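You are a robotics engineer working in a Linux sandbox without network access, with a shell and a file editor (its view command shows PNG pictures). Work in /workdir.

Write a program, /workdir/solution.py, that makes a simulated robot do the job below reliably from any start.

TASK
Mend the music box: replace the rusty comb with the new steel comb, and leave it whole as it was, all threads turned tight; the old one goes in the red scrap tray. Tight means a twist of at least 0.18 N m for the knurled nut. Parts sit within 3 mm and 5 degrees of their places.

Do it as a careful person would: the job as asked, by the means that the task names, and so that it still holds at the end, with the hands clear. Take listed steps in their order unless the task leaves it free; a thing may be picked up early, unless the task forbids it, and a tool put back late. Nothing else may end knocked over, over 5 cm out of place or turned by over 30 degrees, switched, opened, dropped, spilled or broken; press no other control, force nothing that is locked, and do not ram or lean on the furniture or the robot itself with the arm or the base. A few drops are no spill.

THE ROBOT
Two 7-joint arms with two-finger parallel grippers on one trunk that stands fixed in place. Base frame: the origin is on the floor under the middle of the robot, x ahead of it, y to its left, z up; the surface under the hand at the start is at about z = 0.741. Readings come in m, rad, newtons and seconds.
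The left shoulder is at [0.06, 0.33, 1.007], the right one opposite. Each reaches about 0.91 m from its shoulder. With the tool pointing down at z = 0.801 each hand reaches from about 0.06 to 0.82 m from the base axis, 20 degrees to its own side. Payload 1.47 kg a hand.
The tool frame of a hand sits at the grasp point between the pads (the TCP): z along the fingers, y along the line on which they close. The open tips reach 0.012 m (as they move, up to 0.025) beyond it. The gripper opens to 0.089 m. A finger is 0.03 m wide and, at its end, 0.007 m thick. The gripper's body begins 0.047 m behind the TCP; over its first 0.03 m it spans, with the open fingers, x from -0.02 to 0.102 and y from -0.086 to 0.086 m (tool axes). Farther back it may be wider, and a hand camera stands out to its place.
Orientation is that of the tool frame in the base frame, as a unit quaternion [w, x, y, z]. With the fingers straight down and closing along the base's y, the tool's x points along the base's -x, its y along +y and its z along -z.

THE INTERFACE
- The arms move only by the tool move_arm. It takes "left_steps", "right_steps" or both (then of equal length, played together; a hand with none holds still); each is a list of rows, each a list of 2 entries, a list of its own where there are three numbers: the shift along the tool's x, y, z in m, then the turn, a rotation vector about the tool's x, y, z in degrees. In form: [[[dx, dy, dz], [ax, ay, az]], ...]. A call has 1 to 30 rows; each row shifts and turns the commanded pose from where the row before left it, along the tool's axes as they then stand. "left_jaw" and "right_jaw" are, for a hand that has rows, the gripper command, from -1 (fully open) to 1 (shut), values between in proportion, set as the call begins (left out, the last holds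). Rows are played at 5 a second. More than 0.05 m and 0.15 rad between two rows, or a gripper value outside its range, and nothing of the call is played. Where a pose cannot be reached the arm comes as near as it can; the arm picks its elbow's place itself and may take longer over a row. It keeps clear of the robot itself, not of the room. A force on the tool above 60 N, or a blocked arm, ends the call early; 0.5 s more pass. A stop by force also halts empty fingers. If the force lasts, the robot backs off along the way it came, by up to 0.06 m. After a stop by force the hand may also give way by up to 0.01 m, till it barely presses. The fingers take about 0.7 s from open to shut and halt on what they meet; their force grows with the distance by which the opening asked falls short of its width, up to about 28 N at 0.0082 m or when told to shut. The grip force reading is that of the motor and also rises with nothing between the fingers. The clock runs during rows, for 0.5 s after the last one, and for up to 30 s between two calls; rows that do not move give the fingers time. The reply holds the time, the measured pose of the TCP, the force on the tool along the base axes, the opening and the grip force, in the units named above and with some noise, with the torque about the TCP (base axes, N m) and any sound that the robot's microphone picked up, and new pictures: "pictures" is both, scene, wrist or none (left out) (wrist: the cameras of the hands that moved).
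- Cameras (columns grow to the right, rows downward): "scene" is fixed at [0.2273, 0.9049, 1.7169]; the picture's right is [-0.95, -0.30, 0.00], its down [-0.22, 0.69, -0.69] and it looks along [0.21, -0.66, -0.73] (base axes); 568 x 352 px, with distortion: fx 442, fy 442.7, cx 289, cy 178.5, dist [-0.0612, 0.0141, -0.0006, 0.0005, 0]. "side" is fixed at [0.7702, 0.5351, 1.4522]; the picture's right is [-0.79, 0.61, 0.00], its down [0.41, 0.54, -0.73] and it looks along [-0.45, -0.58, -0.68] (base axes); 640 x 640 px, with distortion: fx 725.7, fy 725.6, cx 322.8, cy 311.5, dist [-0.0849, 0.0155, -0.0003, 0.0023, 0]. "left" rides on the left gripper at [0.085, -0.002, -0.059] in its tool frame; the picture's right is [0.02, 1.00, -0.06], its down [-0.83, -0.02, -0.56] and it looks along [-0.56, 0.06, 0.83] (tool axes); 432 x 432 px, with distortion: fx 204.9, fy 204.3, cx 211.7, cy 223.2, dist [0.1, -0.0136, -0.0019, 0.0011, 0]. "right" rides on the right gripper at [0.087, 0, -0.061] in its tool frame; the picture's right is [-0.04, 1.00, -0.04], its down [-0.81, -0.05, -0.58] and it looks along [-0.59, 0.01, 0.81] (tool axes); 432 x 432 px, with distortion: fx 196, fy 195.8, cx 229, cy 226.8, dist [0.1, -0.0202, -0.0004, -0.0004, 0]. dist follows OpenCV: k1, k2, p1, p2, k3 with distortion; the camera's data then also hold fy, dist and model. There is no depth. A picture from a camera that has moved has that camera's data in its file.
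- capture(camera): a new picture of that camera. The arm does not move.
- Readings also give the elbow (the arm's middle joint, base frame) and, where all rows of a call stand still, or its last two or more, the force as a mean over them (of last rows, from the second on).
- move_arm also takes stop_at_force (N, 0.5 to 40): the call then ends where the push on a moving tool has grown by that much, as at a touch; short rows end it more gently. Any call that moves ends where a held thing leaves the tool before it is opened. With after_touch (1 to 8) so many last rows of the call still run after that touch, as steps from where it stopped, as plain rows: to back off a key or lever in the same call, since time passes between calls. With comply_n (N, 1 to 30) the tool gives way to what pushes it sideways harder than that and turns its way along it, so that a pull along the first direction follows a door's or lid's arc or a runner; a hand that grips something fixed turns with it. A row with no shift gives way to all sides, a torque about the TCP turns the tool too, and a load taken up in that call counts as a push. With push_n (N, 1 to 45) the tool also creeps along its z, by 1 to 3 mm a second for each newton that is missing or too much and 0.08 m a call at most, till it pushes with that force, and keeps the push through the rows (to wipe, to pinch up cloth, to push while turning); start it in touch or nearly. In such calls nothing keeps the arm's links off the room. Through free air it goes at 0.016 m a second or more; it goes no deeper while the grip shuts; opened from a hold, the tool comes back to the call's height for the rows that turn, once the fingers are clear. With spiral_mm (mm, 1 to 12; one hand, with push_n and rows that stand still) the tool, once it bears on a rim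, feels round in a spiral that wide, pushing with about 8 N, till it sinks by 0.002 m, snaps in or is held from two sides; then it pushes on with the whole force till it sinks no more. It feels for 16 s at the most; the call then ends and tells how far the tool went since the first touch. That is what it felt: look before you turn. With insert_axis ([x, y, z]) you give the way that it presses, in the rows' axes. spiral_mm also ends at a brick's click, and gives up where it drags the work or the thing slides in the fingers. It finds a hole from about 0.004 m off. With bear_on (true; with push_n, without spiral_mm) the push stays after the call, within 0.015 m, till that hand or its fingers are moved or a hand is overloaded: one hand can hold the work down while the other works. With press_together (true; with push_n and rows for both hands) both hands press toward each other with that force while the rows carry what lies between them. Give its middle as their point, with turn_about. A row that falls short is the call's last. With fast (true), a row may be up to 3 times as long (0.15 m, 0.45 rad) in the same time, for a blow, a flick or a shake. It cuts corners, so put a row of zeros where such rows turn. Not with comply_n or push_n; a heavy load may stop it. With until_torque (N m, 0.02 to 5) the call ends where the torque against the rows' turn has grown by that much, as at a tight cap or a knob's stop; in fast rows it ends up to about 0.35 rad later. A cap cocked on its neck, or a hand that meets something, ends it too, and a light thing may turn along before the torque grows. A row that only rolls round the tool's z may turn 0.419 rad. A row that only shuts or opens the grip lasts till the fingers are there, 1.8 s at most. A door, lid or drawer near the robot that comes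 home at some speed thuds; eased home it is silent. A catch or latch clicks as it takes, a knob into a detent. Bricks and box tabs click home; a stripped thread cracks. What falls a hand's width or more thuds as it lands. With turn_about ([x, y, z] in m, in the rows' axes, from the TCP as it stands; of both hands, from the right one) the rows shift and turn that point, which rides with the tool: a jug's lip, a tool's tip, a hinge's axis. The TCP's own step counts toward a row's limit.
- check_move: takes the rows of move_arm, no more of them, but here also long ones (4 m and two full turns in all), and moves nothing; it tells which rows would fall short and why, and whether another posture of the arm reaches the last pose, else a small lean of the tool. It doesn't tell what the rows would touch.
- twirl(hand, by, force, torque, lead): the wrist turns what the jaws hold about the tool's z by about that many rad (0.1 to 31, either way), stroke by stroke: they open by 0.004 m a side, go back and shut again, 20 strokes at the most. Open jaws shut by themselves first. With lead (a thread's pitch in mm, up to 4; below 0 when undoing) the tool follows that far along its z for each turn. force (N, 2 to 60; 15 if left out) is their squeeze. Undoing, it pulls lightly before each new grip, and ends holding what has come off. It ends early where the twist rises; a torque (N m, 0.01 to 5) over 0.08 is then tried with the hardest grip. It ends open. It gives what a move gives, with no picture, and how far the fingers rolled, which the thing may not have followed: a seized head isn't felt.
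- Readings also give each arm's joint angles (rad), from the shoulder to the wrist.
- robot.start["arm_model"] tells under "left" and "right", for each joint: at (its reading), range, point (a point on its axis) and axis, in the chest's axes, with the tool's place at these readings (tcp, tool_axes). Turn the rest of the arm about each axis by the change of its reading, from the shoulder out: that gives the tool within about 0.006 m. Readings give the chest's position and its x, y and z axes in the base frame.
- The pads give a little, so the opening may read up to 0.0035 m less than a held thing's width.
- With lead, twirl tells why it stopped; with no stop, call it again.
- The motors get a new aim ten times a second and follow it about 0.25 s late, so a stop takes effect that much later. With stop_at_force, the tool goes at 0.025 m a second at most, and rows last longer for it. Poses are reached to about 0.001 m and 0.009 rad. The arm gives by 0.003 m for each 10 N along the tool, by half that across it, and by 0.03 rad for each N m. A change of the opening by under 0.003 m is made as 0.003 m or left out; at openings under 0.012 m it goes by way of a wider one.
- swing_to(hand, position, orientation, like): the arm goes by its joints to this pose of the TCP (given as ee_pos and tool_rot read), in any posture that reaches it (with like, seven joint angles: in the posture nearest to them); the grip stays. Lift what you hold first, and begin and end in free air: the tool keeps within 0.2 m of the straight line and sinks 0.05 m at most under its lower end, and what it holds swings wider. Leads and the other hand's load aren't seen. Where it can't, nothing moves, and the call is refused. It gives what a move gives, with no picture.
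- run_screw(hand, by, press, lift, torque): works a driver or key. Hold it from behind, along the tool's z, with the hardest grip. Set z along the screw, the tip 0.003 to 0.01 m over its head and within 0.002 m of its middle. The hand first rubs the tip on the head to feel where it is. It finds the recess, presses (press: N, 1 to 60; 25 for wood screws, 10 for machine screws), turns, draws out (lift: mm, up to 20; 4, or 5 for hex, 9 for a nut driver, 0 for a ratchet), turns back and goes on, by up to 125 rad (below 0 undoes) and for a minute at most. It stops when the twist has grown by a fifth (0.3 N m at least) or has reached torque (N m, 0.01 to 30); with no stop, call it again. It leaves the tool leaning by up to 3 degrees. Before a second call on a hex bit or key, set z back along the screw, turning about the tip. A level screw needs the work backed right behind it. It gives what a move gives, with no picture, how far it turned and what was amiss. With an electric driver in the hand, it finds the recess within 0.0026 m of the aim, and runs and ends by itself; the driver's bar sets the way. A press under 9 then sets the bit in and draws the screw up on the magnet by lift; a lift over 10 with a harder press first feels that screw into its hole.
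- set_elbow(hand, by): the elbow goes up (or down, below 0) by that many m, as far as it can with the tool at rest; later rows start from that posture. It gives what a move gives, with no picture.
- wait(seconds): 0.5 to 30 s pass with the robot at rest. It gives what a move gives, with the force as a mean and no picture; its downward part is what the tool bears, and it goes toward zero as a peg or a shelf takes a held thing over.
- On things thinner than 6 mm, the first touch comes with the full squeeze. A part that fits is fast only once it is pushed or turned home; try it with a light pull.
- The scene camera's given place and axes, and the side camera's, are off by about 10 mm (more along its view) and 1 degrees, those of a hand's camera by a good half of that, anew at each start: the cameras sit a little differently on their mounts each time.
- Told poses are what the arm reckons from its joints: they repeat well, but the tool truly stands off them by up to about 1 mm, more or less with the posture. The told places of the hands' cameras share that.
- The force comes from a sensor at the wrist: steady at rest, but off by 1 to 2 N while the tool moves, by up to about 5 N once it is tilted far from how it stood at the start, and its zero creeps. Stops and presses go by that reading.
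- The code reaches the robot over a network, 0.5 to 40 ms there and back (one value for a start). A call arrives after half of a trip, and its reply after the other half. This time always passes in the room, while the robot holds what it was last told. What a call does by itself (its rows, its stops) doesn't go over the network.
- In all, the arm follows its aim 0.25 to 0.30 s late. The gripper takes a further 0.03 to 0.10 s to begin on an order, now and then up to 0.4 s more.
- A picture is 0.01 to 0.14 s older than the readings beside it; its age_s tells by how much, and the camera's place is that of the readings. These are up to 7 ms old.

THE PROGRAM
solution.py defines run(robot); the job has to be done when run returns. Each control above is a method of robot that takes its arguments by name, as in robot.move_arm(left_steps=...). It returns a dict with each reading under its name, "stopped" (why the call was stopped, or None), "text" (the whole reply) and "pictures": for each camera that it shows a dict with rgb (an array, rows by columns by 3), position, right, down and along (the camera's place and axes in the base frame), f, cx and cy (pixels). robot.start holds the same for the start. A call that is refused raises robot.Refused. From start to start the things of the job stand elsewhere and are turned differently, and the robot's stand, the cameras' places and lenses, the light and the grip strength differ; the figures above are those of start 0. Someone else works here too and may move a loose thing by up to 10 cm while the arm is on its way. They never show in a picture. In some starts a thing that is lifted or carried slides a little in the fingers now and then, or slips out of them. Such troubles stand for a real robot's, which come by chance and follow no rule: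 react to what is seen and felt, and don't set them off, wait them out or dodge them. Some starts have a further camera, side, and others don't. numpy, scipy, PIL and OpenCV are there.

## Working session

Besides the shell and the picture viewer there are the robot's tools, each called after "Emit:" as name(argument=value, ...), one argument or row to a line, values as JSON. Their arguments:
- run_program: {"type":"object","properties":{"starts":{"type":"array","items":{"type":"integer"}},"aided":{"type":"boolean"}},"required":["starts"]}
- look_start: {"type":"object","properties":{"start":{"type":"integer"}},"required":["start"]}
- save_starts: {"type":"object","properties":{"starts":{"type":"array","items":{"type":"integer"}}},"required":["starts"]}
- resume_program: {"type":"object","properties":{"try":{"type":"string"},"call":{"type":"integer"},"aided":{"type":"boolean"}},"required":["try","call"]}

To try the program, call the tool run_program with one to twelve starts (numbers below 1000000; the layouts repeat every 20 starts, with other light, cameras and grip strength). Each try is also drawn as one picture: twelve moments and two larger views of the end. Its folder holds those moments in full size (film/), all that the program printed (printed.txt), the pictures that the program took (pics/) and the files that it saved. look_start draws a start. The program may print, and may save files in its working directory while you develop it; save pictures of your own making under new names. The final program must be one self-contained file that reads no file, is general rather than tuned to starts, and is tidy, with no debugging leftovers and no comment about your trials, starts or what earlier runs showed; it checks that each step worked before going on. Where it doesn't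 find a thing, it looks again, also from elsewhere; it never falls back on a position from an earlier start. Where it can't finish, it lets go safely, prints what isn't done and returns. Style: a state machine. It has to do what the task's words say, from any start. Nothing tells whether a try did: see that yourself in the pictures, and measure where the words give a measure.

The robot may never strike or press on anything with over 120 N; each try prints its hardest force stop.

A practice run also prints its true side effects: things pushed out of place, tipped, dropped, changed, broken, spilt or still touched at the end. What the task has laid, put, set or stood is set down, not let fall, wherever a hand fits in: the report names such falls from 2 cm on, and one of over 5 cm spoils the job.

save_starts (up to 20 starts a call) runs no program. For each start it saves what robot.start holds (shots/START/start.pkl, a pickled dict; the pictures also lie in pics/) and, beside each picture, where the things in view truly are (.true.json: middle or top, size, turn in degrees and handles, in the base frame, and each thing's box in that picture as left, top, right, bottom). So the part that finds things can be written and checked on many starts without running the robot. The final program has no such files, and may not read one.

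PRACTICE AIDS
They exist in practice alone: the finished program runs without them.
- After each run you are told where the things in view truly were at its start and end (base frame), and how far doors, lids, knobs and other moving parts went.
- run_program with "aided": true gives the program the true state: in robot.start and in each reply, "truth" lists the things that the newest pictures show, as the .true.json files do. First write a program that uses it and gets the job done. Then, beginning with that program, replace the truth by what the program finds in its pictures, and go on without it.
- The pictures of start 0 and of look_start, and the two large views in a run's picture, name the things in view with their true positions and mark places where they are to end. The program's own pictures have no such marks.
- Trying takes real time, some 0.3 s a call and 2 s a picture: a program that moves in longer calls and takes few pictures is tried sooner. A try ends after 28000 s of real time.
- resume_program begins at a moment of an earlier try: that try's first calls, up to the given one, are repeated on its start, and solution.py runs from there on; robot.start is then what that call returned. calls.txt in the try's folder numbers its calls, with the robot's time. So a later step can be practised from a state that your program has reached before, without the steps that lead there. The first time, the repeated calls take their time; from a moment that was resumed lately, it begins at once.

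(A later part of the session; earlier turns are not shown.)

```bash
cd /workdir && sed -n 1,480p src/e_job.py
```

```text
# ---------------------------------------------------------------- the workshop

class Workshop:
    """What is known of the bench, and the moves that keep clear of it."""

    ROUND_TRIP = ((20, 0.19, 0.02), (90, 0.2, 0), (90, 0.145, 0.02), (150, 0.16, 0.03), (210, 0.2, 0.02),
                  (270, 0.18, 0.01))

    def __init__(self, robot):
        self.arms = [Arm(robot, "left"), Arm(robot, "right")]
        self.box = self.scale = self.tray = self.bench = None
        self.parts = []
        self.held = None
        self.grip = None

    @property
    def table(self):
        return self.box.p[2]

    @property
    def held_pose(self):
        return self.arm.tool @ self.grip.inverse()

    def other(self, arm):
        return self.arms[arm is self.arms[0]]

    def place_box(self, box):
        self.box = box
        for part in self.parts:
            if part.on_studs:
                part.pose = box @ part.seat

    def solids(self, without=None):
        parts = [(part.pose, part.solid) for part in self.parts
                 if part.pose is not None and part not in (without, self.held)]
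        return [(self.box, BOX_SOLID * self.scale), (self.tray.pose, self.tray.solid)] + parts

    def obstacles(self, without=None):
        return np.concatenate([pose(skin(solid)) for pose, solid in self.solids(without)] + [self.bench.leaflet])

    def sunk(self, points, without, depth=0.004):
        """Which points lie that deep in the table or in a thing."""
        inside = points[..., 2] < self.table - depth / 2
        for pose, solid in self.solids(without):
            core = grown(solid[np.ptp(solid, axis=1).min(1) > 2 * depth], -depth)
            if len(core):
                inside |= gap(pose, core, points) == 0
        return inside

    def load(self, view):
        """The held part, as a solid that hides things in a view."""
        return [(view.tool @ self.grip.inverse(), grown(self.held.solid, 0.004))] if self.held else []

    def clearance(self, pose, solid, points):
        """How far a solid stays from the points; nothing if it dips into the table."""
        if pose(corners(solid))[..., 2].min() < self.table - 0.0015:
            return 0.0
        near = points[norm(points[:, :2] - pose.p[:2]) < (0.15 if pose.R[2, 2] ** 2 > 0.95 else 0.33)]
        return gap(pose, solid, near).min(initial=1.0)

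    def lowest(self, aim, outer, points, margin):
        """The lowest height for the tool at which its blocks, given by their corners, stay clear."""
        level = Pose.level([aim[0], aim[1], 0], aim[3])
        outer = level.inside(tool_pose(np.r_[aim[:2], 0, aim[3:]])(outer))
        low, high = outer.min(1) - margin, outer.max(1) + margin
        points = level.inside(points[norm(points[:, :2] - aim[:2]) < np.abs(outer[..., :2]).max() * 1.5 + margin])
        under = ((points[:, None, :2] > low[:, :2]) & (points[:, None, :2] < high[:, :2])).all(-1)
        return (np.where(under, points[:, None, 2], 0).max(0, initial=self.table) - low[:, 2]).max()

    def floor(self, aims, opening=None):
        """The lowest safe height of the tool at each aim."""
        outer, margin = corners(hand_solid(max(self.arm.opening, opening or 0))), 0.02
        if self.held:
            outer, margin = np.r_[outer, self.grip.inside(corners(self.held.solid))], 0.009
        points = self.obstacles()
        return np.array([self.lowest(aim, outer, points, margin) for aim in aims])

    def way(self, aims, opening=None):
        """A path through the aims that rises over what is in the way; with a part it keeps low."""
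        legs = []
        for start, goal in zip([self.arm.aim, *aims], aims):
            change = goal - start
            leg = np.linspace(start, goal, int(max(norm(change[:2]) / 0.012, np.abs(change[3:]).sum() / 0.1)) + 2)
            height = np.maximum(leg[:, 2].min() if self.held else leg[:, 2],
                                maximum_filter1d(self.floor(leg, opening), 3))
            leg[:, 2] = np.minimum(np.maximum.accumulate(height), np.maximum.accumulate(height[::-1])[::-1])
            legs.append(leg)
        return np.concatenate(legs)

    def travel(self, *aims, opening=None):
        path = self.way(aims, opening)
        if path[0, 2] > self.arm.aim[2] + 0.004:
            self.arm.follow(path[:1], step=0.012)
        self.arm.glide([*path[1:], aims[-1]], 0.012 if self.held else 0.02, opening)

    def withdraw(self, arm):
        """Takes an empty hand back along its fingers and up, out of the work."""
        back = drawn_back(arm.aim, 0.05)
        arm.glide([back, raised(back, max(self.table + 0.16 - back[2], 0))], 0.01)

    def rest(self, arm):
        goal = arm.upright([0.3, 0.42 * arm.sign, self.table + 0.3], 0.6 * arm.sign)
        if norm(arm.aim[:3] - goal[:3]) > 0.02:
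            working, held = self.arm, self.held
            self.arm, self.held = arm, None
            try:
                self.withdraw(arm)
                self.travel(goal)
                arm.unwind()
            finally:
                self.arm, self.held = working, held

    def use(self, arm):
        """Makes an arm the working one, with its camera calibrated and the other out of the way."""
        self.rest(self.other(arm))
        self.arm = arm
        if not arm.calibrated:
            self.measure_box()

    def nearest_arm(self, point):
        return min(self.arms, key=lambda arm: norm((point - arm.shoulder)[:2]) - 0.12 * (arm is self.arm))

    def look_down(self, point, height, yaw=None, ahead=0.05):
        """A view from above a point; ahead puts the tool beyond it, and so the camera over it."""
        arm = self.arm
        yaw = arm.upright(point, arm.aim[3] if yaw is None else yaw)[3]
        goal = arm.upright(point + UP * height + ahead * heading(yaw), yaw)
        for _ in range(20):
            if arm.reaches(goal):
                break
            outward = goal[:3] - arm.shoulder
            step = unit(outward * [1, 1, 0]) * (0.015 if norm(outward[:2]) < 0.4 else -0.015)
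            goal = arm.upright(goal[:3] + step, yaw)
        goal[2] = max(goal[2], *self.floor([goal], 0.089))
        self.travel(goal, opening=None if self.held else 0.089)
        return arm.look()

    def spot_box(self, attempt, first):
        """Finds the box roughly, from high up; gives the view, or None."""
        middle = self.box((BOX_MIDDLE * self.scale, 0, 0))
        view = self.look_down(middle, 0.26 + 0.02 * attempt, self.box.yaw + self.arm.sign * (0.4 + 0.8 * attempt), 0)
        box, scale, score = find_box([view], middle, 0.28)
        if score < 0.45:
            return None
        if np.cos(box.yaw - self.box.yaw) < 0:
            box = half_turned(box, scale)
        if first:
            self.scale = scale
        self.place_box(box @ Pose((BOX_MIDDLE * (scale - self.scale), 0, 0)))
        return view

    def measure_box(self, first=False, moved=False):
        """Measures the box from all round and gives the views; an uncalibrated camera is calibrated on it."""
        arm = self.arm
        for attempt in range(5):
            if (first or moved or attempt) and not self.spot_box(attempt, first):
                continue
            order = 1 if arm.twist(arm.aim) < np.pi else -1
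            views = [self.look_down(self.box.p, height, self.box.yaw + arm.sign * np.radians(angle), ahead)
                     for angle, height, ahead in self.ROUND_TRIP[::order]][::order]
            for box in (self.box, half_turned(self.box, self.scale))[:1 + first]:
                box, scale, edges, bores = calibrate(views, box, self.scale, first, not arm.calibrated, self.load)
                if edges > 0.55 and (bores > 0.6 or not first):
                    self.scale, arm.calibrated = scale, True
                    self.place_box(box)
                    return views
        raise GiveUp("the music box can't be made out")

    def check_box(self, view):
        fit = Fit([view], plate_shape(self.scale), self.box, [0.005, 0.005, 0, 0, 0, 0.03], (0.005, 0.002),
                  box_cover(self.box, self.scale) + self.load(view))
        along, across = np.abs((fit.pose.p - self.box.p) @ view.tool.R[:, :2])
        if fit.edges < 0.45 or along > 0.0035 or across > 0.002 or abs(wrap(fit.pose.yaw - self.box.yaw)) > 0.018:
            self.measure_box(moved=fit.edges < 0.45)
            raise Setback("the box has been moved")

    def touch(self, point, yaw):
        """Feels with shut fingers for a level face at about a point; gives how much higher it is."""
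        arm = self.arm
        aim = arm.upright(point + UP * FINGER_TIP, yaw)
        self.travel(raised(aim, 0.045), opening=0.012)
        self.check_box(arm.look())
        if not arm.feel(raised(aim, 0.012), 4, 0.004):
            arm.feel(raised(aim, -0.015), 3, 0.001)
        arm.pause(2)
        rise = arm.tool.p[2] - aim[2]
        arm.glide([raised(aim, 0.05)], 0.01)
        return rise

    def measure_tray(self):
        for attempt in range(4):
            view = self.look_down(self.tray.pose.p, 0.16 + 0.03 * attempt, self.arm.sign * 0.8 * attempt, 0.03)
            solids = [(self.box, BOX_SOLID * self.scale)] + self.load(view)
            tray, score = find_tray([view], self.tray.pose.p * [1, 1, 0] + UP * self.table, 0.25, solids)
            if score < 0.4:
                continue
            moved = norm(tray.pose.p - self.tray.pose.p) > 0.035
            self.tray = tray
            if tray.refit([view], solids) > 0.55 and not moved:
                return view
        raise GiveUp("the scrap tray can't be made out")

    # ---- finding a part

    def spot_steel_comb(self, views):
        grid = level_grid(np.array([0.48, 0, self.table + 0.006]), (0.28, 0.6), 0.002)
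        outline = scaled(rectangle(-0.025, 0.025, -0.055, 0.055, 0), self.scale)
        solids = [(pose, grown(solid, 0.005)) for pose, solid in self.solids()]
        best = search(views, [outline], grid, np.radians(np.arange(-90, 90, 4)), greyness, solids,
                      self.bench.at(self.bench.inset, grid) > 0.02)
        return peaks(best, grid, 1, 0.05)[0][1].shifted(-UP * 0.006)

    def spot_level(self, part, view, centre):
        """The best fit of a part that lies level on the table round a centre, or None."""
        shape, solids = part.shape, self.solids(part)
        outline = np.concatenate([shape.outline] + [circle(*hole, shape.bore, 12) for hole in shape.holes])
        yaws = [0] if part.round else part.pose.yaw + np.radians(np.arange(-90, 90, 3))
        grid = level_grid(centre + UP * part.height, 0.19, 0.0012)
        free = np.all([gap(pose, solid, grid) > 0.004 for pose, solid in solids[2:]], 0)
        best = search([view], [outline[outline[:, 0] < part.width]], grid, yaws, None, solids, free)
        fits = [Fit([view], shape, pose @ Pose.level(-UP * part.height, flip), part.slack(0.003, 0.001),
                    (0.003, 0.0015), solids)
                for _, pose, _ in peaks(best, grid, 5, 0.02) for flip in (0, np.pi)[:1 + part.toothed]]
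        fits = [fit for fit in fits if part.borne_out(fit) and part.looks_right(view, fit.pose)]
        return max(fits, key=lambda fit: fit.edges + 0.5 * fit.holes, default=None)

    def hunt(self, part, changes, centre, half):
        """The part's pose, whatever it is, if the changes show it round the centre."""
        def sunk(points):
            return self.sunk(points, part)

        hints = [pose.shifted(UP * by) for pose in (part.pose, self.box @ part.seat)
                 for by in np.arange(-0.05, 0.04, 0.002)]
        hints = [hint for hint in hints if norm((hint.p - centre)[:2]) < half]
        hunt = Hunt(part.body, changes, changed_places(changes, centre, half, sunk), hints, sunk)
        pose, points = hunt.pose, part.points(hunt.pose)
        if min(points[:, 2].min() - self.table, *(gap(*thing, points).min() for thing in self.solids(part))) > 0.006:
            return pose, 0
        if pose.tilt > np.pi / 2 and not (part.round or part.toothed):
            pose = pose @ Pose(UP * part.height, turn([0, np.pi, 0]))
        return pose, hunt.cover + 6 * hunt.edges

    def oddities(self, view, part):
        """What a view shows on the table besides the known things."""
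        solids = self.solids(part)
        change = Change(view, None, self.table, solids)
        for pose, solid in solids:
            change.ignore(pose, solid)
        change.evidence[self.bench.at(self.bench.beyond, change.points)] = 0
        return change

    def inspect(self, part, point, changes=()):
        """Looks closely at a place from three sides; gives True if the part is there, lying any way."""
        arm = self.arm
        centre = point * [1, 1, 0] + UP * self.table
        aim = np.r_[centre, 0, 0, 0]
        twists = sorted((1.2, np.pi, 2 * np.pi - 1.2), reverse=bool(arm.twist(arm.aim) > np.pi))
        views = [self.look_down(point, 0.1, arm.twisted(aim, twist)[3], 0.015) for twist in twists]
        close = [self.oddities(view, part) for view in views]
        pose, score = self.hunt(part, [*close, *close, *changes], centre, 0.07)
        if score < (0.7 if part.round else 1.3) or not any(part.looks_right(view, pose) for view in views):
            return False
        part.pose, part.sure = pose, True
        sinking = part.points()[:, 2].min() - self.table
        if sinking < 0.003:
            part.pose = pose.shifted(-UP * sinking)
        return True

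    def spot_on_stud(self, part, views):
        """The best fit of a nut that sits on its stud, or None."""
        fits = [Fit(views, part.shape, (self.box @ part.seat).shifted(UP * rise), part.slack(0.0005, 0.002),
                    (0.003, 0.0015), self.solids(part)) for rise in (0, 0.005)]
        fits = [fit for fit in fits if part.borne_out(fit)]
        return max(fits, key=lambda fit: fit.edges, default=None)


# ---------------------------------------------------------------- the plans

ASIDE, TRAY, STUDS = "aside", "into the tray", "onto the studs"


class Planner(Workshop):
    """Chooses grips, places and routes for the step at hand."""

    def __init__(self, robot):
        super().__init__(robot)
        self.steps = []

    @property
    def part(self):
        return self.steps[0][0]

    @property
    def place(self):
        return self.steps[0][1]

    def choose_grip(self, pose):
        """The best arm, grip and opening to take the part from a pose, or None."""
        part, best = self.part, (np.inf, None)
        points = self.obstacles(part)
        for grip, spare in product(part.grips, (0.014, 0.007)):
            tool = pose @ grip.pose
            cost = grip.cost + 0.1 * (spare < 0.01) + 5 * (np.pi - tool.tilt) ** 2
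            if cost > best[0] or np.pi - tool.tilt > 0.85:
                continue
            room = self.clearance(tool, hand_solid(grip.width + spare), points)
            for arm in self.arms if room > 0.001 else ():
                aim = arm.aim_at(tool)
                if not arm.reaches(aim):
                    continue
                total = cost + 60 * max(0.008 - room, 0) + 0.3 * (arm is not self.arm)
                total += 0.03 * abs(arm.twist(aim) - 2.2) + 3 * max(-0.1 - arm.sign * aim[1], 0)
                if self.place != ASIDE and grip.upright:
                    goal = self.final_pose(arm, grip.pose)
                    total += 1.5 if goal is None else 0.02 * abs(arm.aim_at(goal @ grip.pose)[3] - aim[3])
                if total < best[0]:
                    best = (total, (arm, grip, grip.width + spare))
        return best[1]

    def hover(self, aim, opening):
        """The aim from which the fingers go straight to a grip."""
        aims = np.array([drawn_back(aim, back) for back in np.arange(0.045, 0.13, 0.005)])
        return next(iter(aims[aims[:, 2] > self.floor(aims, opening) - 0.008]), aims[-1])

    def final_pose(self, arm, grip):
        """Where the part ends this step if it is held so, or None if the arm can't get it there."""
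        part = self.part
        if self.place == TRAY:
            poses = [self.tray.pose @ Pose.level(UP * TRAY_FLOOR, flip) @ Pose((0.006 - part.body.middle[0], 0, 0))
                     for flip in (0, np.pi)]
        elif norm(grip.p[:2]) > 0.004 or grip.R[2, 2] > -0.998:
            return None
        elif part.round:
            yaws = self.box.yaw + arm.sign * np.pi / 2 - grip.yaw + np.array([0, 0.5, -0.5])
            poses = [Pose.level(self.box(part.seat.p), yaw) for yaw in yaws]
        else:
            poses = [self.box @ part.seat]
        return next((pose for pose in poses if arm.reaches(arm.aim_at(pose @ grip))), None)

    def parking_pose(self):
        """A free place nearby for the held part, from which it can be taken straight to its end."""
        part, arm, bench, points = self.held, self.arm, self.bench, self.obstacles()
        size = norm(part.solid[..., :2]).max()
        spots = bench.grid[::3, ::3] * [1, 1, 0] + UP * self.table
        spots = spots[(bench.room[::3, ::3] > size + 0.015) & (bench.inset[::3, ::3] > size + 0.035)]
        costs = norm(spots - self.held_pose.p) + 1.5 * np.maximum(0.16 - bench.at(bench.inset, spots), 0)
        costs += 1.5 * np.maximum(self.box.inside(spots)[:, 0] - 0.08, 0) + np.maximum(-arm.sign * spots[:, 1], 0)
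        costs += 3 * np.maximum(0.24 - norm(spots - self.box.p), 0) * (self.place == ASIDE)
        plain = [grip.pose for grip in part.grips if grip.cost == 0]
        hand, fallback = hand_solid(part.width + 0.016), None
        for spot in spots[np.argsort(costs)]:
            if norm((points - spot)[:, :2]).min() < 0.045:
                continue
            poses = [Pose.level(spot, self.held_pose.yaw + by) for by in np.radians(range(0, 360, 15))]
            for pose in sorted(poses, key=lambda pose: norm(arm.aim_at(pose @ self.grip)[3:] - arm.aim[3:])):
                aim = arm.aim_at(pose @ self.grip)
                under_hand = np.linspace(aim, drawn_back(aim, 0.3), 8)
                if (not arm.reaches(aim, 0.2) or bench.at(bench.room, under_hand).min() < 0.02
                        or self.clearance(pose, part.solid, points) < 0.035
                        or self.clearance(pose @ self.grip, hand, points) < 0.015):
                    continue
                fallback = fallback or pose
                if self.place == ASIDE or any(
                        other.reaches(other.aim_at(pose @ grip)) and self.final_pose(other, grip)
                        and self.clearance(pose @ grip, hand, points) > 0.01
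                        for other in self.arms for grip in plain):
                    return pose
        if fallback is None:
            raise GiveUp(f"there is no room for the {part.name}")
        return fallback

    def low_route(self, goal):
        """The aims by which the held part gets to a goal with the least of its way high up."""
        arm, bench = self.arm, self.bench
        low = self.table + self.grip.p[2] + 0.01
        chains = [[arm.aim], [goal]]
        for side in (1, -1):
            corner, end = (self.box(np.array([x, side * 0.21, 0]) * self.scale) for x in (0.17, 0))
            chains += [chain for chain in ([end], [corner, end], [end, corner])
                       if bench.at(bench.inset, chain).min() > 0.07]
        routes = [[np.r_[spot[:2], low, end[3:]] for spot in chain] for chain in chains for end in (arm.aim, goal)]
        routes = [[goal]] + [route + [goal] for route in routes if all(arm.reaches(aim) for aim in route)]
        return min(routes, key=lambda route: (self.way(route)[:, 2] - low + 0.01).sum())

    def meeting(self, taker):
        """Where the working hand offers its part so that the other can take it from above, and that grip."""
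        part, giver, points = self.held, self.arm, self.obstacles()
        fingers = self.grip(skin(hand_solid(giver.opening + 0.01), 0.004))
        outer, best = corners(hand_solid(0.06)), (np.inf, None)
        for grip in part.grips:
            if (not grip.upright or grip.cost > best[0]
                    or gap(grip.pose, hand_solid(grip.width + 0.007), fingers).min() < 0.003):
                continue
            apart = (self.grip.R[:, 2] - grip.pose.R[:, 2]) * giver.sign
            across = Rotation.align_vectors([[0, -1, 0]], [apart])[0].as_matrix()
            for roll in np.radians(range(0, 360, 30)):
                pose = Pose([0.42, 0, self.table + 0.18], turn([0, roll, 0]) @ across)
                aims = [(arm, arm.aim_at(pose @ hold)) for arm, hold in ((giver, self.grip), (taker, grip.pose))]
                cost = grip.cost + sum(0.05 * (arm.twist(aim) - np.pi) ** 2 + 0.3 * norm(aim[4:]) for arm, aim in aims)
                if cost < best[0] and all(arm.reaches(aim) and norm(aim[4:]) < 1.7
                                          and self.lowest(aim, outer, points, 0.015) < aim[2] for arm, aim in aims):
                    best = (cost, (pose, grip))
        if best[1] is None:
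            raise GiveUp(f"the {part.name} can't be turned over")
        return best[1]

    def drag_plan(self):
        """How shut fingers can slide the part to where it can be gripped: their aim on it, and the shift."""
        part, arm = self.part, self.arm
        points, own = self.obstacles(part), part.points()
        wedged = self.sunk(own, part, 0.002).sum() + 3
        ways = [heading(part.pose.yaw + angle) for angle in np.radians(range(0, 360, 45))]
        for length in np.arange(0.01, 0.17, 0.01):
            ways = [way for way in ways if self.sunk(own + way * length, part, 0.002).sum() <= wedged]
            good = [way for way in ways if self.choose_grip(part.pose.shifted(way * (length - 0.01)))]
            if good:
                break
        else:
            raise GiveUp(f"the {part.name} can't be reached")
        shift = length * max(good, key=lambda way: way @ sum(good))
        outer = corners(hand_solid(0))
        for spot in sorted(own[::3], key=lambda spot: norm(spot - part.middle) - 2 * spot[2]):
            for yaw in part.pose.yaw + np.radians([90, 270, 0, 180]):
                aim = arm.upright(spot, yaw)
                aim[2] = self.lowest(aim, outer, own, -0.003) + 0.003
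                if arm.reaches(aim) and all(self.lowest(aim + np.r_[shift * share, 0, 0, 0], outer, points, 0.002) < aim[2]
                                            for share in np.linspace(0, 1, 6)):
                    return aim, shift
        raise GiveUp(f"the {part.name} can't be reached")


# ---------------------------------------------------------------- the job

TORQUE, LEAD = 0.24, 1.1
THREAD = 0.008


class Job(Planner):
    """The state machine. Each state is a method that gives the name of the next one."""

    def __init__(self, robot):
        super().__init__(robot)
        self.setbacks = 0
        self.fitter = self.overview = self.reference = self.origin = None
        self.choice = self.opening = self.goal = None
        self.regrip = False

    def run(self, state="survey"):
        while state != "done":
            try:
                state = getattr(self, state)()
            except (Setback, self.arm.robot.Refused) as setback:
                print(f"{state}: {setback}")
                self.setbacks += 1
                state = "recover" if self.setbacks < 15 else "give_up" if self.setbacks < 18 else "done"
            except GiveUp as reason:
                print(reason)
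                self.setbacks = 15
                state = "give_up"

    # ---- finding the things

    def survey(self):
        for x, y, z in ((0.38, 0.2, 1.1), (0.46, 0.17, 1.15), (0.32, 0.26, 1.15)):
            for arm in self.arms:
                arm.follow([arm.upright([x, y * arm.sign, z], 0)], opening=0.089)
            views = [arm.look() for arm in self.arms]
            centre = np.array([0.45, 0, TABLE_GUESS])
            self.box, self.scale, box_score = find_box(views, centre, (0.3, 0.5))
            self.tray, tray_score = find_tray(views, centre, (0.3, 0.6), [(self.box, BOX_SOLID * self.scale)])
            if box_score > 0.45 and tray_score > 0.42:
                self.tray.refit(views)
                self.bench = Bench(views, self.table, self.solids())
                self.overview = views
                return "calibrate"
        raise GiveUp("the music box or the scrap tray isn't in sight")
```

```bash
cd /workdir && sed -n 480,925p src/e_job.py
```

```text
    def calibrate(self):
        self.arm = self.fitter = self.nearest_arm(self.box.p)
        self.rest(self.other(self.arm))
        self.measure_box(first=True)
        scale = self.scale
        nuts = [make_nut("left nut", scale, STUD_Y), make_nut("right nut", scale, -STUD_Y)]
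        bar, old, new = make_bar(scale), make_comb("rusty comb", "rust", scale), make_comb("steel comb", "steel", scale)
        self.parts = [*nuts, bar, old, new]
        for part in (*nuts, bar, old):
            part.on_studs = True
        self.place_box(self.box)
        rise = self.touch(self.box((0, 0, NUT_SEAT * scale)), self.box.yaw + self.arm.sign * np.pi / 2)
        if abs(rise) > 0.012:
            self.arm.calibrated = False
            raise Setback("the fingers didn't feel what the camera saw")
        self.arm.mount[:3] += self.arm.look().told.R.T @ UP * rise
        self.place_box(self.box.shifted(UP * rise))
        self.tray.pose.p[2] = self.table
        self.bench = Bench(self.overview, self.table, self.solids())
        new.pose, new.sure = self.spot_steel_comb(self.overview), False
        self.steps = [(nuts[0], ASIDE), (nuts[1], ASIDE), (bar, ASIDE), (old, TRAY),
                      (new, STUDS), (bar, STUDS), (nuts[0], STUDS), (nuts[1], STUDS)]
        return "begin_step"

    def begin_step(self):
        self.setbacks = 0
        if not self.steps:
            return "finish"
        print(f"{self.part.name} {self.place}")
        return "prepare"

    def prepare(self):
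        """Measures the box afresh; its pictures will also show by their change where a part has fallen."""
        self.use(self.fitter)
        self.reference, self.origin = self.measure_box(), self.part.pose
        if self.place == TRAY:
            self.use(self.nearest_arm(self.tray.pose.p))
            self.measure_tray()
        return "locate" if self.part.sure else "search_table"

    def end_step(self):
        self.steps.pop(0)
        return "begin_step"

    def search_box(self):
        """Looks for a fallen part by what has changed on and round the box."""
        part, origin = self.part, self.origin
        self.use(self.fitter)
        views = self.measure_box()
        changes = [Change(view, earlier, self.table + PLATE_TOP, self.solids(part))
                   for view, earlier in zip(views, self.reference)]
        gone = np.mean([change.scores(part.body, origin([part.body.middle]), origin.R[None])[0] for change in changes])
        fit = part.round and self.spot_on_stud(part, views)
        if fit or gone < -0.1 and not part.round:
            part.pose, part.sure = fit.pose if fit else origin, True
            return "found"
        for change in changes:
            change.ignore(origin, part.solid)
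        pose, score = self.hunt(part, changes, self.box.p, 0.35)
        for point in [pose(part.body.middle)] * bool(score > 0.5) + [part.middle]:
            self.use(self.nearest_arm(point))
            if self.inspect(part, point, changes):
                return "found"
        return "search_table"

    def search_table(self):
        """Looks for the part round where it was last, then farther out."""
        part = self.part
        last = part.middle * [1, 1, 0] + UP * self.table
        for dx, dy, height in ((0, 0, 0.17), (0, 0, 0.22), (-0.1, 0, 0.2), (0, 0.15, 0.2), (0, -0.15, 0.2),
                               (0.12, 0, 0.2), (0, 0.3, 0.2), (0, -0.3, 0.2)):
            centre = last + [dx, dy, 0]
            self.use(self.nearest_arm(centre))
            view = self.look_down(centre, height, self.arm.aim[3] + (height > 0.21))
            fit = self.spot_level(part, view, centre)
            if fit and not part.fallen:
                part.pose, part.sure, part.on_studs = fit.pose, True, False
                return "prepare"
            pose, score = (fit.pose, np.inf) if fit else self.hunt(part, [self.oddities(view, part)], centre, 0.12)
            if score > 1 and part.looks_right(view, pose) and self.inspect(part, pose(part.body.middle)):
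                return "found"
        raise GiveUp(f"the {part.name} isn't in sight")

    def found(self):
        """Decides what to do with a part that has turned up."""
        part = self.part
        offset = (self.box @ part.seat).inside(part.pose.p)
        level = part.pose.tilt < 0.05
        part.on_studs = level and norm(offset[:2]) < 0.004 and offset[2] < 0.01
        part.fallen = not part.on_studs and not (level and part.pose.p[2] < self.table + 0.002)
        if self.place == TRAY and self.tray.holds(part):
            return "end_step"
        if self.place == ASIDE and not part.fallen and self.clearance(part.pose, part.solid, self.obstacles(part)) > 0.025:
            return "end_step"
        return "locate"

    def locate(self):
        """Chooses a grip, and looks closely on the way to it."""
        part = self.part
        plan = self.choose_grip(part.pose)
        if plan is None:
            return "drag"
        arm, self.choice, self.opening = plan
        if not self.choice.upright and not self.other(arm).calibrated:
            self.use(self.other(arm))
        self.use(arm)
        aim = arm.aim_at(part.pose @ self.choice.pose)
        views = [] if part.on_studs or part.fallen else [self.look_down(part.pose.p, 0.14, aim[3])]
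        self.travel(self.hover(aim, self.opening), opening=self.opening)
        if part.on_studs:
            self.check_box(arm.look())
        elif not part.fallen:
            fit = Fit([*views, arm.look()], part.shape, part.pose, part.slack(0.005, 0.002), (0.004, 0.002, 0.0015),
                      self.solids(part))
            if not part.borne_out(fit) or fit.holes < 0.55:
                part.sure = False
                raise Setback(f"the {part.name} isn't where it was")
            part.pose = fit.pose
        return "grasp"

    def drag(self):
        """Slides a part that lies where the fingers can't get round it."""
        part = self.part
        self.use(self.nearest_arm(part.middle))
        arm, (aim, shift) = self.arm, self.drag_plan()
        self.travel(self.hover(aim, 0), opening=0)
        part.sure, part.fallen = False, True
        if arm.feel(raised(aim, -0.006), 2, 0.002):
            arm.drag(shift, 5)
        raise Setback(f"the {part.name} had to be slid clear")

    # ---- taking a part

    def holding(self, arm, grip):
        return abs(arm.opening - grip.width) < 0.0045

    def measure_grip(self):
        """Updates where the part sits in the fingers; gives False if it isn't seen there."""
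        part, view = self.held, self.arm.look()
        pose = self.held_pose
        slack = [0.0005, 0.0005, 0.005, 0, 0, 0] if part.round else [0.005, 0.005, 0.005, 0, 0, 0.02]
        fit = Fit([view], part.shape, pose, slack, (0.007, 0.003, 0.0015))
        if fit.holes < 0.45:
            return False
        if norm((fit.pose.p - pose.p)[:2]) < 0.0015:
            slack[:2] = 0.0003, 0.0003
            fit = Fit([view], part.shape, Pose([*pose.p[:2], fit.pose.p[2]], fit.pose.R), slack, (0.002, 0.0015))
        self.grip = fit.pose.inverse() @ view.tool
        return True

    def grasp(self):
        part, arm = self.part, self.arm
        aim = arm.aim_at(part.pose @ self.choice.pose)
        arm.settle(self.hover(aim, self.opening))
        part.sure = False
        if arm.feel(aim, 5, 0.004):
            if norm(arm.aim[:3] - aim[:3]) > 0.0025:
                raise Setback(f"the fingers met something on the way to the {part.name}")
            arm.follow([raised(arm.aim, 0.001)])
        if part.round and part.on_studs:
            return "unscrew"
        arm.pause(4, opening=0)
        if not self.holding(arm, self.choice):
            raise Setback(f"the {part.name} isn't between the fingers")
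        self.held, self.regrip = part, part.fallen
        self.grip = self.choice.pose if part.fallen else part.pose.inverse() @ arm.tool
        if not (part.on_studs or part.fallen or self.measure_grip()):
            self.held = None
            raise Setback(f"the {part.name} doesn't sit right in the fingers")
        return "lift"

    def unscrew(self):
        """Undoes the nut till a light pull lifts it; the fingers follow it up only so far that they keep their hold."""
        nut, arm = self.part, self.arm
        lowest = (self.box @ nut.seat).p[2] + nut.grip_height + FINGER_TIP
        rolled = self.loosen()
        for _ in range(12):
            height = np.clip(arm.aim[2], lowest - 0.001, lowest + 0.004)
            if height != arm.aim[2]:
                arm.follow([raised(arm.aim, height - arm.aim[2])], step=0.002)
            rolled += arm.twirl(-11 if rolled < 20 else -5, lead=-LEAD)
            if "nothing" in arm.stopped:
                break
            if "come off" in arm.stopped or (arm.stopped or rolled > 25) and self.comes_up():
                self.held, self.grip, self.regrip = nut, self.choice.pose, False
                return "lift"
        raise Setback(f"the {nut.name} didn't come off")

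    def loosen(self):
        """Turns the nut with the hardest grip, ever more briskly, till it runs lightly; gives the last turn."""
        arm = self.arm
        for attempt in range(8):
            start = arm.aim
            end = arm.twisted(start, np.clip(arm.twist(start) + 2 * arm.sign, 0.4, 2 * np.pi - 0.4))
            arm.pause(4, opening=0)
            arm.roll(end[3], 0.4 if attempt else 0.14)
            light = abs(arm.read("ft_torque")[2]) < 0.07 and end[3] - start[3] > 1
            arm.pause(4, opening=self.opening)
            if light:
                break
            arm.roll(end[3] - 2 - 0.1 * attempt)
        return end[3] - start[3]

    def comes_up(self):
        arm = self.arm
        seated = arm.aim
        arm.pause(4, opening=0)
        resting = arm.force()
        if not arm.feel(raised(seated, 0.006), 7, 0.001) and resting[2] - arm.force()[2] < 3.5:
            return True
        arm.follow([seated], step=0.002)
        arm.pause(3, opening=self.opening)
        return False

    def lift(self):
        part, arm = self.part, self.arm
        start = arm.aim
        top = raised(start, max(self.floor([start])[0] + 0.003 - start[2], 0.012))
        for _ in range(5):
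            if not arm.feel(top, 12, 0.003):
                part.on_studs = part.tight = False
                return "carry"
            top[:2] += self.ease(np.zeros(3))
        arm.feel(np.r_[arm.aim[:2], start[2:]], 15)
        self.held = None
        raise Setback(f"the {part.name} sticks")

    def ease(self, resting):
        """Gives way to the sideways force on the tool; gives the shift."""
        shift = np.clip((self.arm.force() - resting)[:2] * 0.0003, -0.001, 0.001)
        self.arm.follow([self.arm.aim + np.r_[shift, 0, 0, 0, 0]])
        return shift

    def hand_over(self):
        """Passes a part that lay on its side or back to the other hand, which takes it from above."""
        part, giver, taker = self.part, self.arm, self.other(self.arm)
        pose, grip = self.meeting(taker)
        offer = giver.aim_at(pose @ self.grip)
        self.travel(np.r_[giver.aim[:2], offer[2], giver.aim[3:]])
        self.travel(offer)
        pose, views = self.held_pose, []
        for back in (0.1, 0.04):
            taker.glide([drawn_back(taker.aim_at(pose @ grip.pose), back)], opening=grip.width + 0.014)
            views.append(taker.look())
        fit = Fit(views, part.shape, pose, [0.002] * 3 + [0.02] * 3, (0.005, 0.003, 0.0015),
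                  [(giver.tool, hand_solid(giver.opening + 0.002))])
        if not part.borne_out(fit):
            raise Setback(f"the {part.name} isn't seen in the other hand")
        aim = taker.aim_at(fit.pose @ grip.pose)
        taker.settle(drawn_back(aim, 0.025))
        taker.feel(aim, 4)
        taker.pause(4, opening=0)
        if not self.holding(taker, grip):
            raise Setback(f"the other hand didn't get the {part.name}")
        self.arm, self.choice, self.grip = taker, grip, grip.pose
        giver.pause(3, opening=giver.opening + 0.01)
        self.rest(giver)
        self.travel(taker.upright(aim[:3], aim[3]))
        return "carry"

    # ---- bringing it to its place

    def carry(self):
        part, arm = self.part, self.arm
        if not self.choice.upright:
            return "hand_over"
        seen = not self.regrip and self.measure_grip()
        self.goal = None
        if self.place == TRAY or (self.place == STUDS and seen):
            self.goal = self.final_pose(arm, self.grip)
        if self.goal is None:
            self.goal, state, height = self.parking_pose(), "set_aside", 0.016
        elif self.place == TRAY:
            state, height = "scrap", TRAY_RIM + 0.009
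        else:
            state, height = "put_on", STUD_TIP * self.scale - part.seat.p[2] + 0.011
        aim = raised(arm.aim_at(self.goal @ self.grip), height)
        if state == "put_on":
            aim[:3] -= heading(aim[3]) * (0.03 + heading(aim[3]) @ (aim[:3] - self.box.p))
        self.travel(*self.low_route(aim))
        return state

    def set_down(self):
        """Lowers the part to the goal till it touches, and lets go."""
        part, arm = self.held, self.arm
        self.measure_grip()
        above, aim = arm.aim, arm.aim_at(self.goal @ self.grip)
        touched = arm.feel(raised(aim, -0.008), 3, 0.0015)
        if not touched or arm.tool.p[2] > aim[2] + 0.01:
            arm.follow([above], step=0.005)
            self.bench.room[norm((self.bench.grid - self.goal.p)[..., :2]) < 0.04] = 0
            raise Setback(f"the {part.name} found no level place")
        part.pose = Pose([*self.held_pose.p[:2], self.goal.p[2]], self.goal.R)
        self.let_go()

    def let_go(self):
        arm = self.arm
        arm.pause(3, opening=self.choice.width + 0.01)
        self.held = None
        arm.glide([raised(arm.aim, 0.05)], 0.008)

    def lies_there(self, part, view):
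        fit = Fit([view], part.shape, part.pose, part.slack(0.003, 0), (0.004, 0.002), self.solids(part))
        part.sure = part.borne_out(fit)
        part.fallen = not part.sure
        if part.sure:
            part.pose = fit.pose
        return part.sure

    def set_aside(self):
        self.set_down()
        if not self.lies_there(self.part, self.arm.look()):
            raise Setback(f"the {self.part.name} doesn't lie as it was put")
        return "end_step" if self.place == ASIDE else "prepare"

    def scrap(self):
        part, view = self.part, self.arm.look()
        rim = Fit([view], self.tray.shape, self.tray.pose, [0.003, 0.003, 0, 0, 0, 0.03], (0.004, 0.002),
                  [(self.box, BOX_SOLID * self.scale)] + self.load(view))
        if rim.edges < 0.45 or norm(rim.pose.p - self.tray.pose.p) > 0.004:
            self.measure_tray()
            raise Setback("the tray has been moved")
        self.set_down()
        self.lies_there(part, self.arm.look())
        if not self.lies_there(part, self.measure_tray()) or not self.tray.holds(part):
            raise Setback(f"the {part.name} isn't in the tray")
        return "end_step"

    def put_on(self):
        """Threads the part onto the studs, feeling for them if it lands on their tips."""
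        part, arm = self.part, self.arm
        self.check_box(arm.look())
        self.regrip = True
        tips = STUD_TIP * self.scale - part.seat.p[2]
        arm.glide([raised(arm.aim_at(self.goal @ self.grip), tips + 0.011)], 0.012)
        if not self.measure_grip():
            raise Setback(f"the {part.name} doesn't sit right in the fingers")
        home = arm.aim_at(self.goal @ self.grip)
        arm.settle(raised(home, tips + 0.004))
        resting, height = arm.force(), np.inf
        for _ in range(6):
            arm.feel(np.r_[arm.aim[:2], home[2] - 0.004, home[3:]], 6, 0.0015)
            if arm.tool.p[2] - home[2] > tips - 0.0045:
                self.measure_grip()
            before, height = height, self.held_pose.p[2] - self.goal.p[2]
            if height < (tips - 0.0045 if part.round else 0.008 if height > before - 0.0005 else 0.0025):
                part.on_studs, part.sure, part.pose = True, True, self.box @ part.seat
                self.ease(resting)
                if part.round:
                    return "tighten"
                self.let_go()
                return "check_seat"
            if height > tips - 0.0045 and not self.grope(resting):
                break
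            self.ease(resting)
        arm.follow([np.r_[arm.aim[:2], home[2] + tips + 0.014, home[3:]]], step=0.003)
        raise Setback(f"the {part.name} won't go onto the studs")

    def grope(self, resting):
        """Slides the part round on the studs' tips under a light push; gives True once it sinks."""
        arm = self.arm
        pressed, level = raised(arm.aim, -0.0025), arm.tool.p[2]
        for radius, count in ((0, 1), (0.0012, 6), (0.0024, 10)):
            for offset in circle(0, 0, 0, radius, count)[:, :3]:
                arm.follow([pressed + np.r_[offset, 0, 0, 0]], step=0.001)
                if arm.force()[2] - resting[2] < 2.5 and arm.tool.p[2] < level - 0.0012:
                    return True
        return False

    def tighten(self):
        """Runs the nut down till it takes the torque, with the fingertips clear of the bar."""
        nut, arm = self.part, self.arm
        x, y, _ = self.held_pose.p
        arm.pause(3, opening=nut.width + 0.01)
        self.held = None
        on_bar = nut.pose.p[2] + FINGER_TIP
        rolled, verdict = 0, ""
        while rolled < 55 and not verdict:
            left = max(THREAD * self.scale - rolled * LEAD / (2000 * np.pi), 0)
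            if not rolled or arm.aim[2] < on_bar + nut.grip_height + left - 0.002:
                arm.settle(np.r_[x, y, on_bar + nut.grip_height + left, arm.aim[3], 0, 0])
            rolled += 0.5 + arm.twirl(14, lead=LEAD if left else 0.1, torque=TORQUE)
            verdict = arm.stopped if arm.aim[2] > on_bar + 0.001 else ""
        slipped = re.search(r"slip, at about ([\d.]+)", verdict)
        nut.tight = "rose to the torque" in verdict or bool(slipped and float(slipped[1]) > 0.21)
        arm.glide([raised(arm.aim, 0.04)], 0.008)
        return "check_seat"

    def check_seat(self):
        """Feels whether the part is all the way down; a cocked nut takes the torque too, but stands proud."""
        part = self.part
        rise = self.touch(part.pose((0, 0, part.height)), self.box.yaw + self.arm.sign * np.pi / 2)
        if abs(rise) > 0.0025 or part.round and not part.tight:
            part.tight, part.sure = False, part.round and -0.0025 < rise < 0.01
            raise Setback(f"the {part.name} isn't fast on its seat")
        return "end_step"

    # ---- trouble, and the end

    def recover(self):
        arm, idle = self.arm, self.other(self.arm)
        idle.pause(3, opening=min(idle.opening + 0.01, 0.089))
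        self.rest(idle)
        arm.pause(2)
        if self.held and self.holding(arm, self.choice):
            return "carry"
        if self.held:
            lost, self.held = self.held, None
            lost.pose, lost.sure, lost.on_studs, lost.fallen = self.held_pose, False, False, True
        else:
            arm.pause(3, opening=max(arm.opening, min(arm.opening + 0.008, self.opening or 0)))
        self.withdraw(arm)
        if self.setbacks > 2:
            self.rest(arm)
        if not self.steps:
            return "survey"
        if self.part.tight:
            return "check_seat"
        if self.part.sure:
            return "prepare"
        return "search_box" if self.part.fallen or self.part.on_studs else "search_table"

    def finish(self):
        for arm in self.arms:
            self.rest(arm)
        print("The music box is mended.")
        return "done"

    def give_up(self):
        print("Not done:", ", ".join(f"{part.name} {place}" for part, place in self.steps) or "the whole job")
        if self.held:
            self.travel(self.arm.upright(self.arm.aim[:3] + UP * 0.02, self.arm.aim[3]))
            self.arm.feel(np.r_[self.arm.aim[:2], self.table + FINGER_TIP, self.arm.aim[3:]], 3, 0.003)
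            self.let_go()
        for arm in self.arms if self.bench else ():
            self.rest(arm)
        return "done"


def run(robot):
    Job(robot).run()
```

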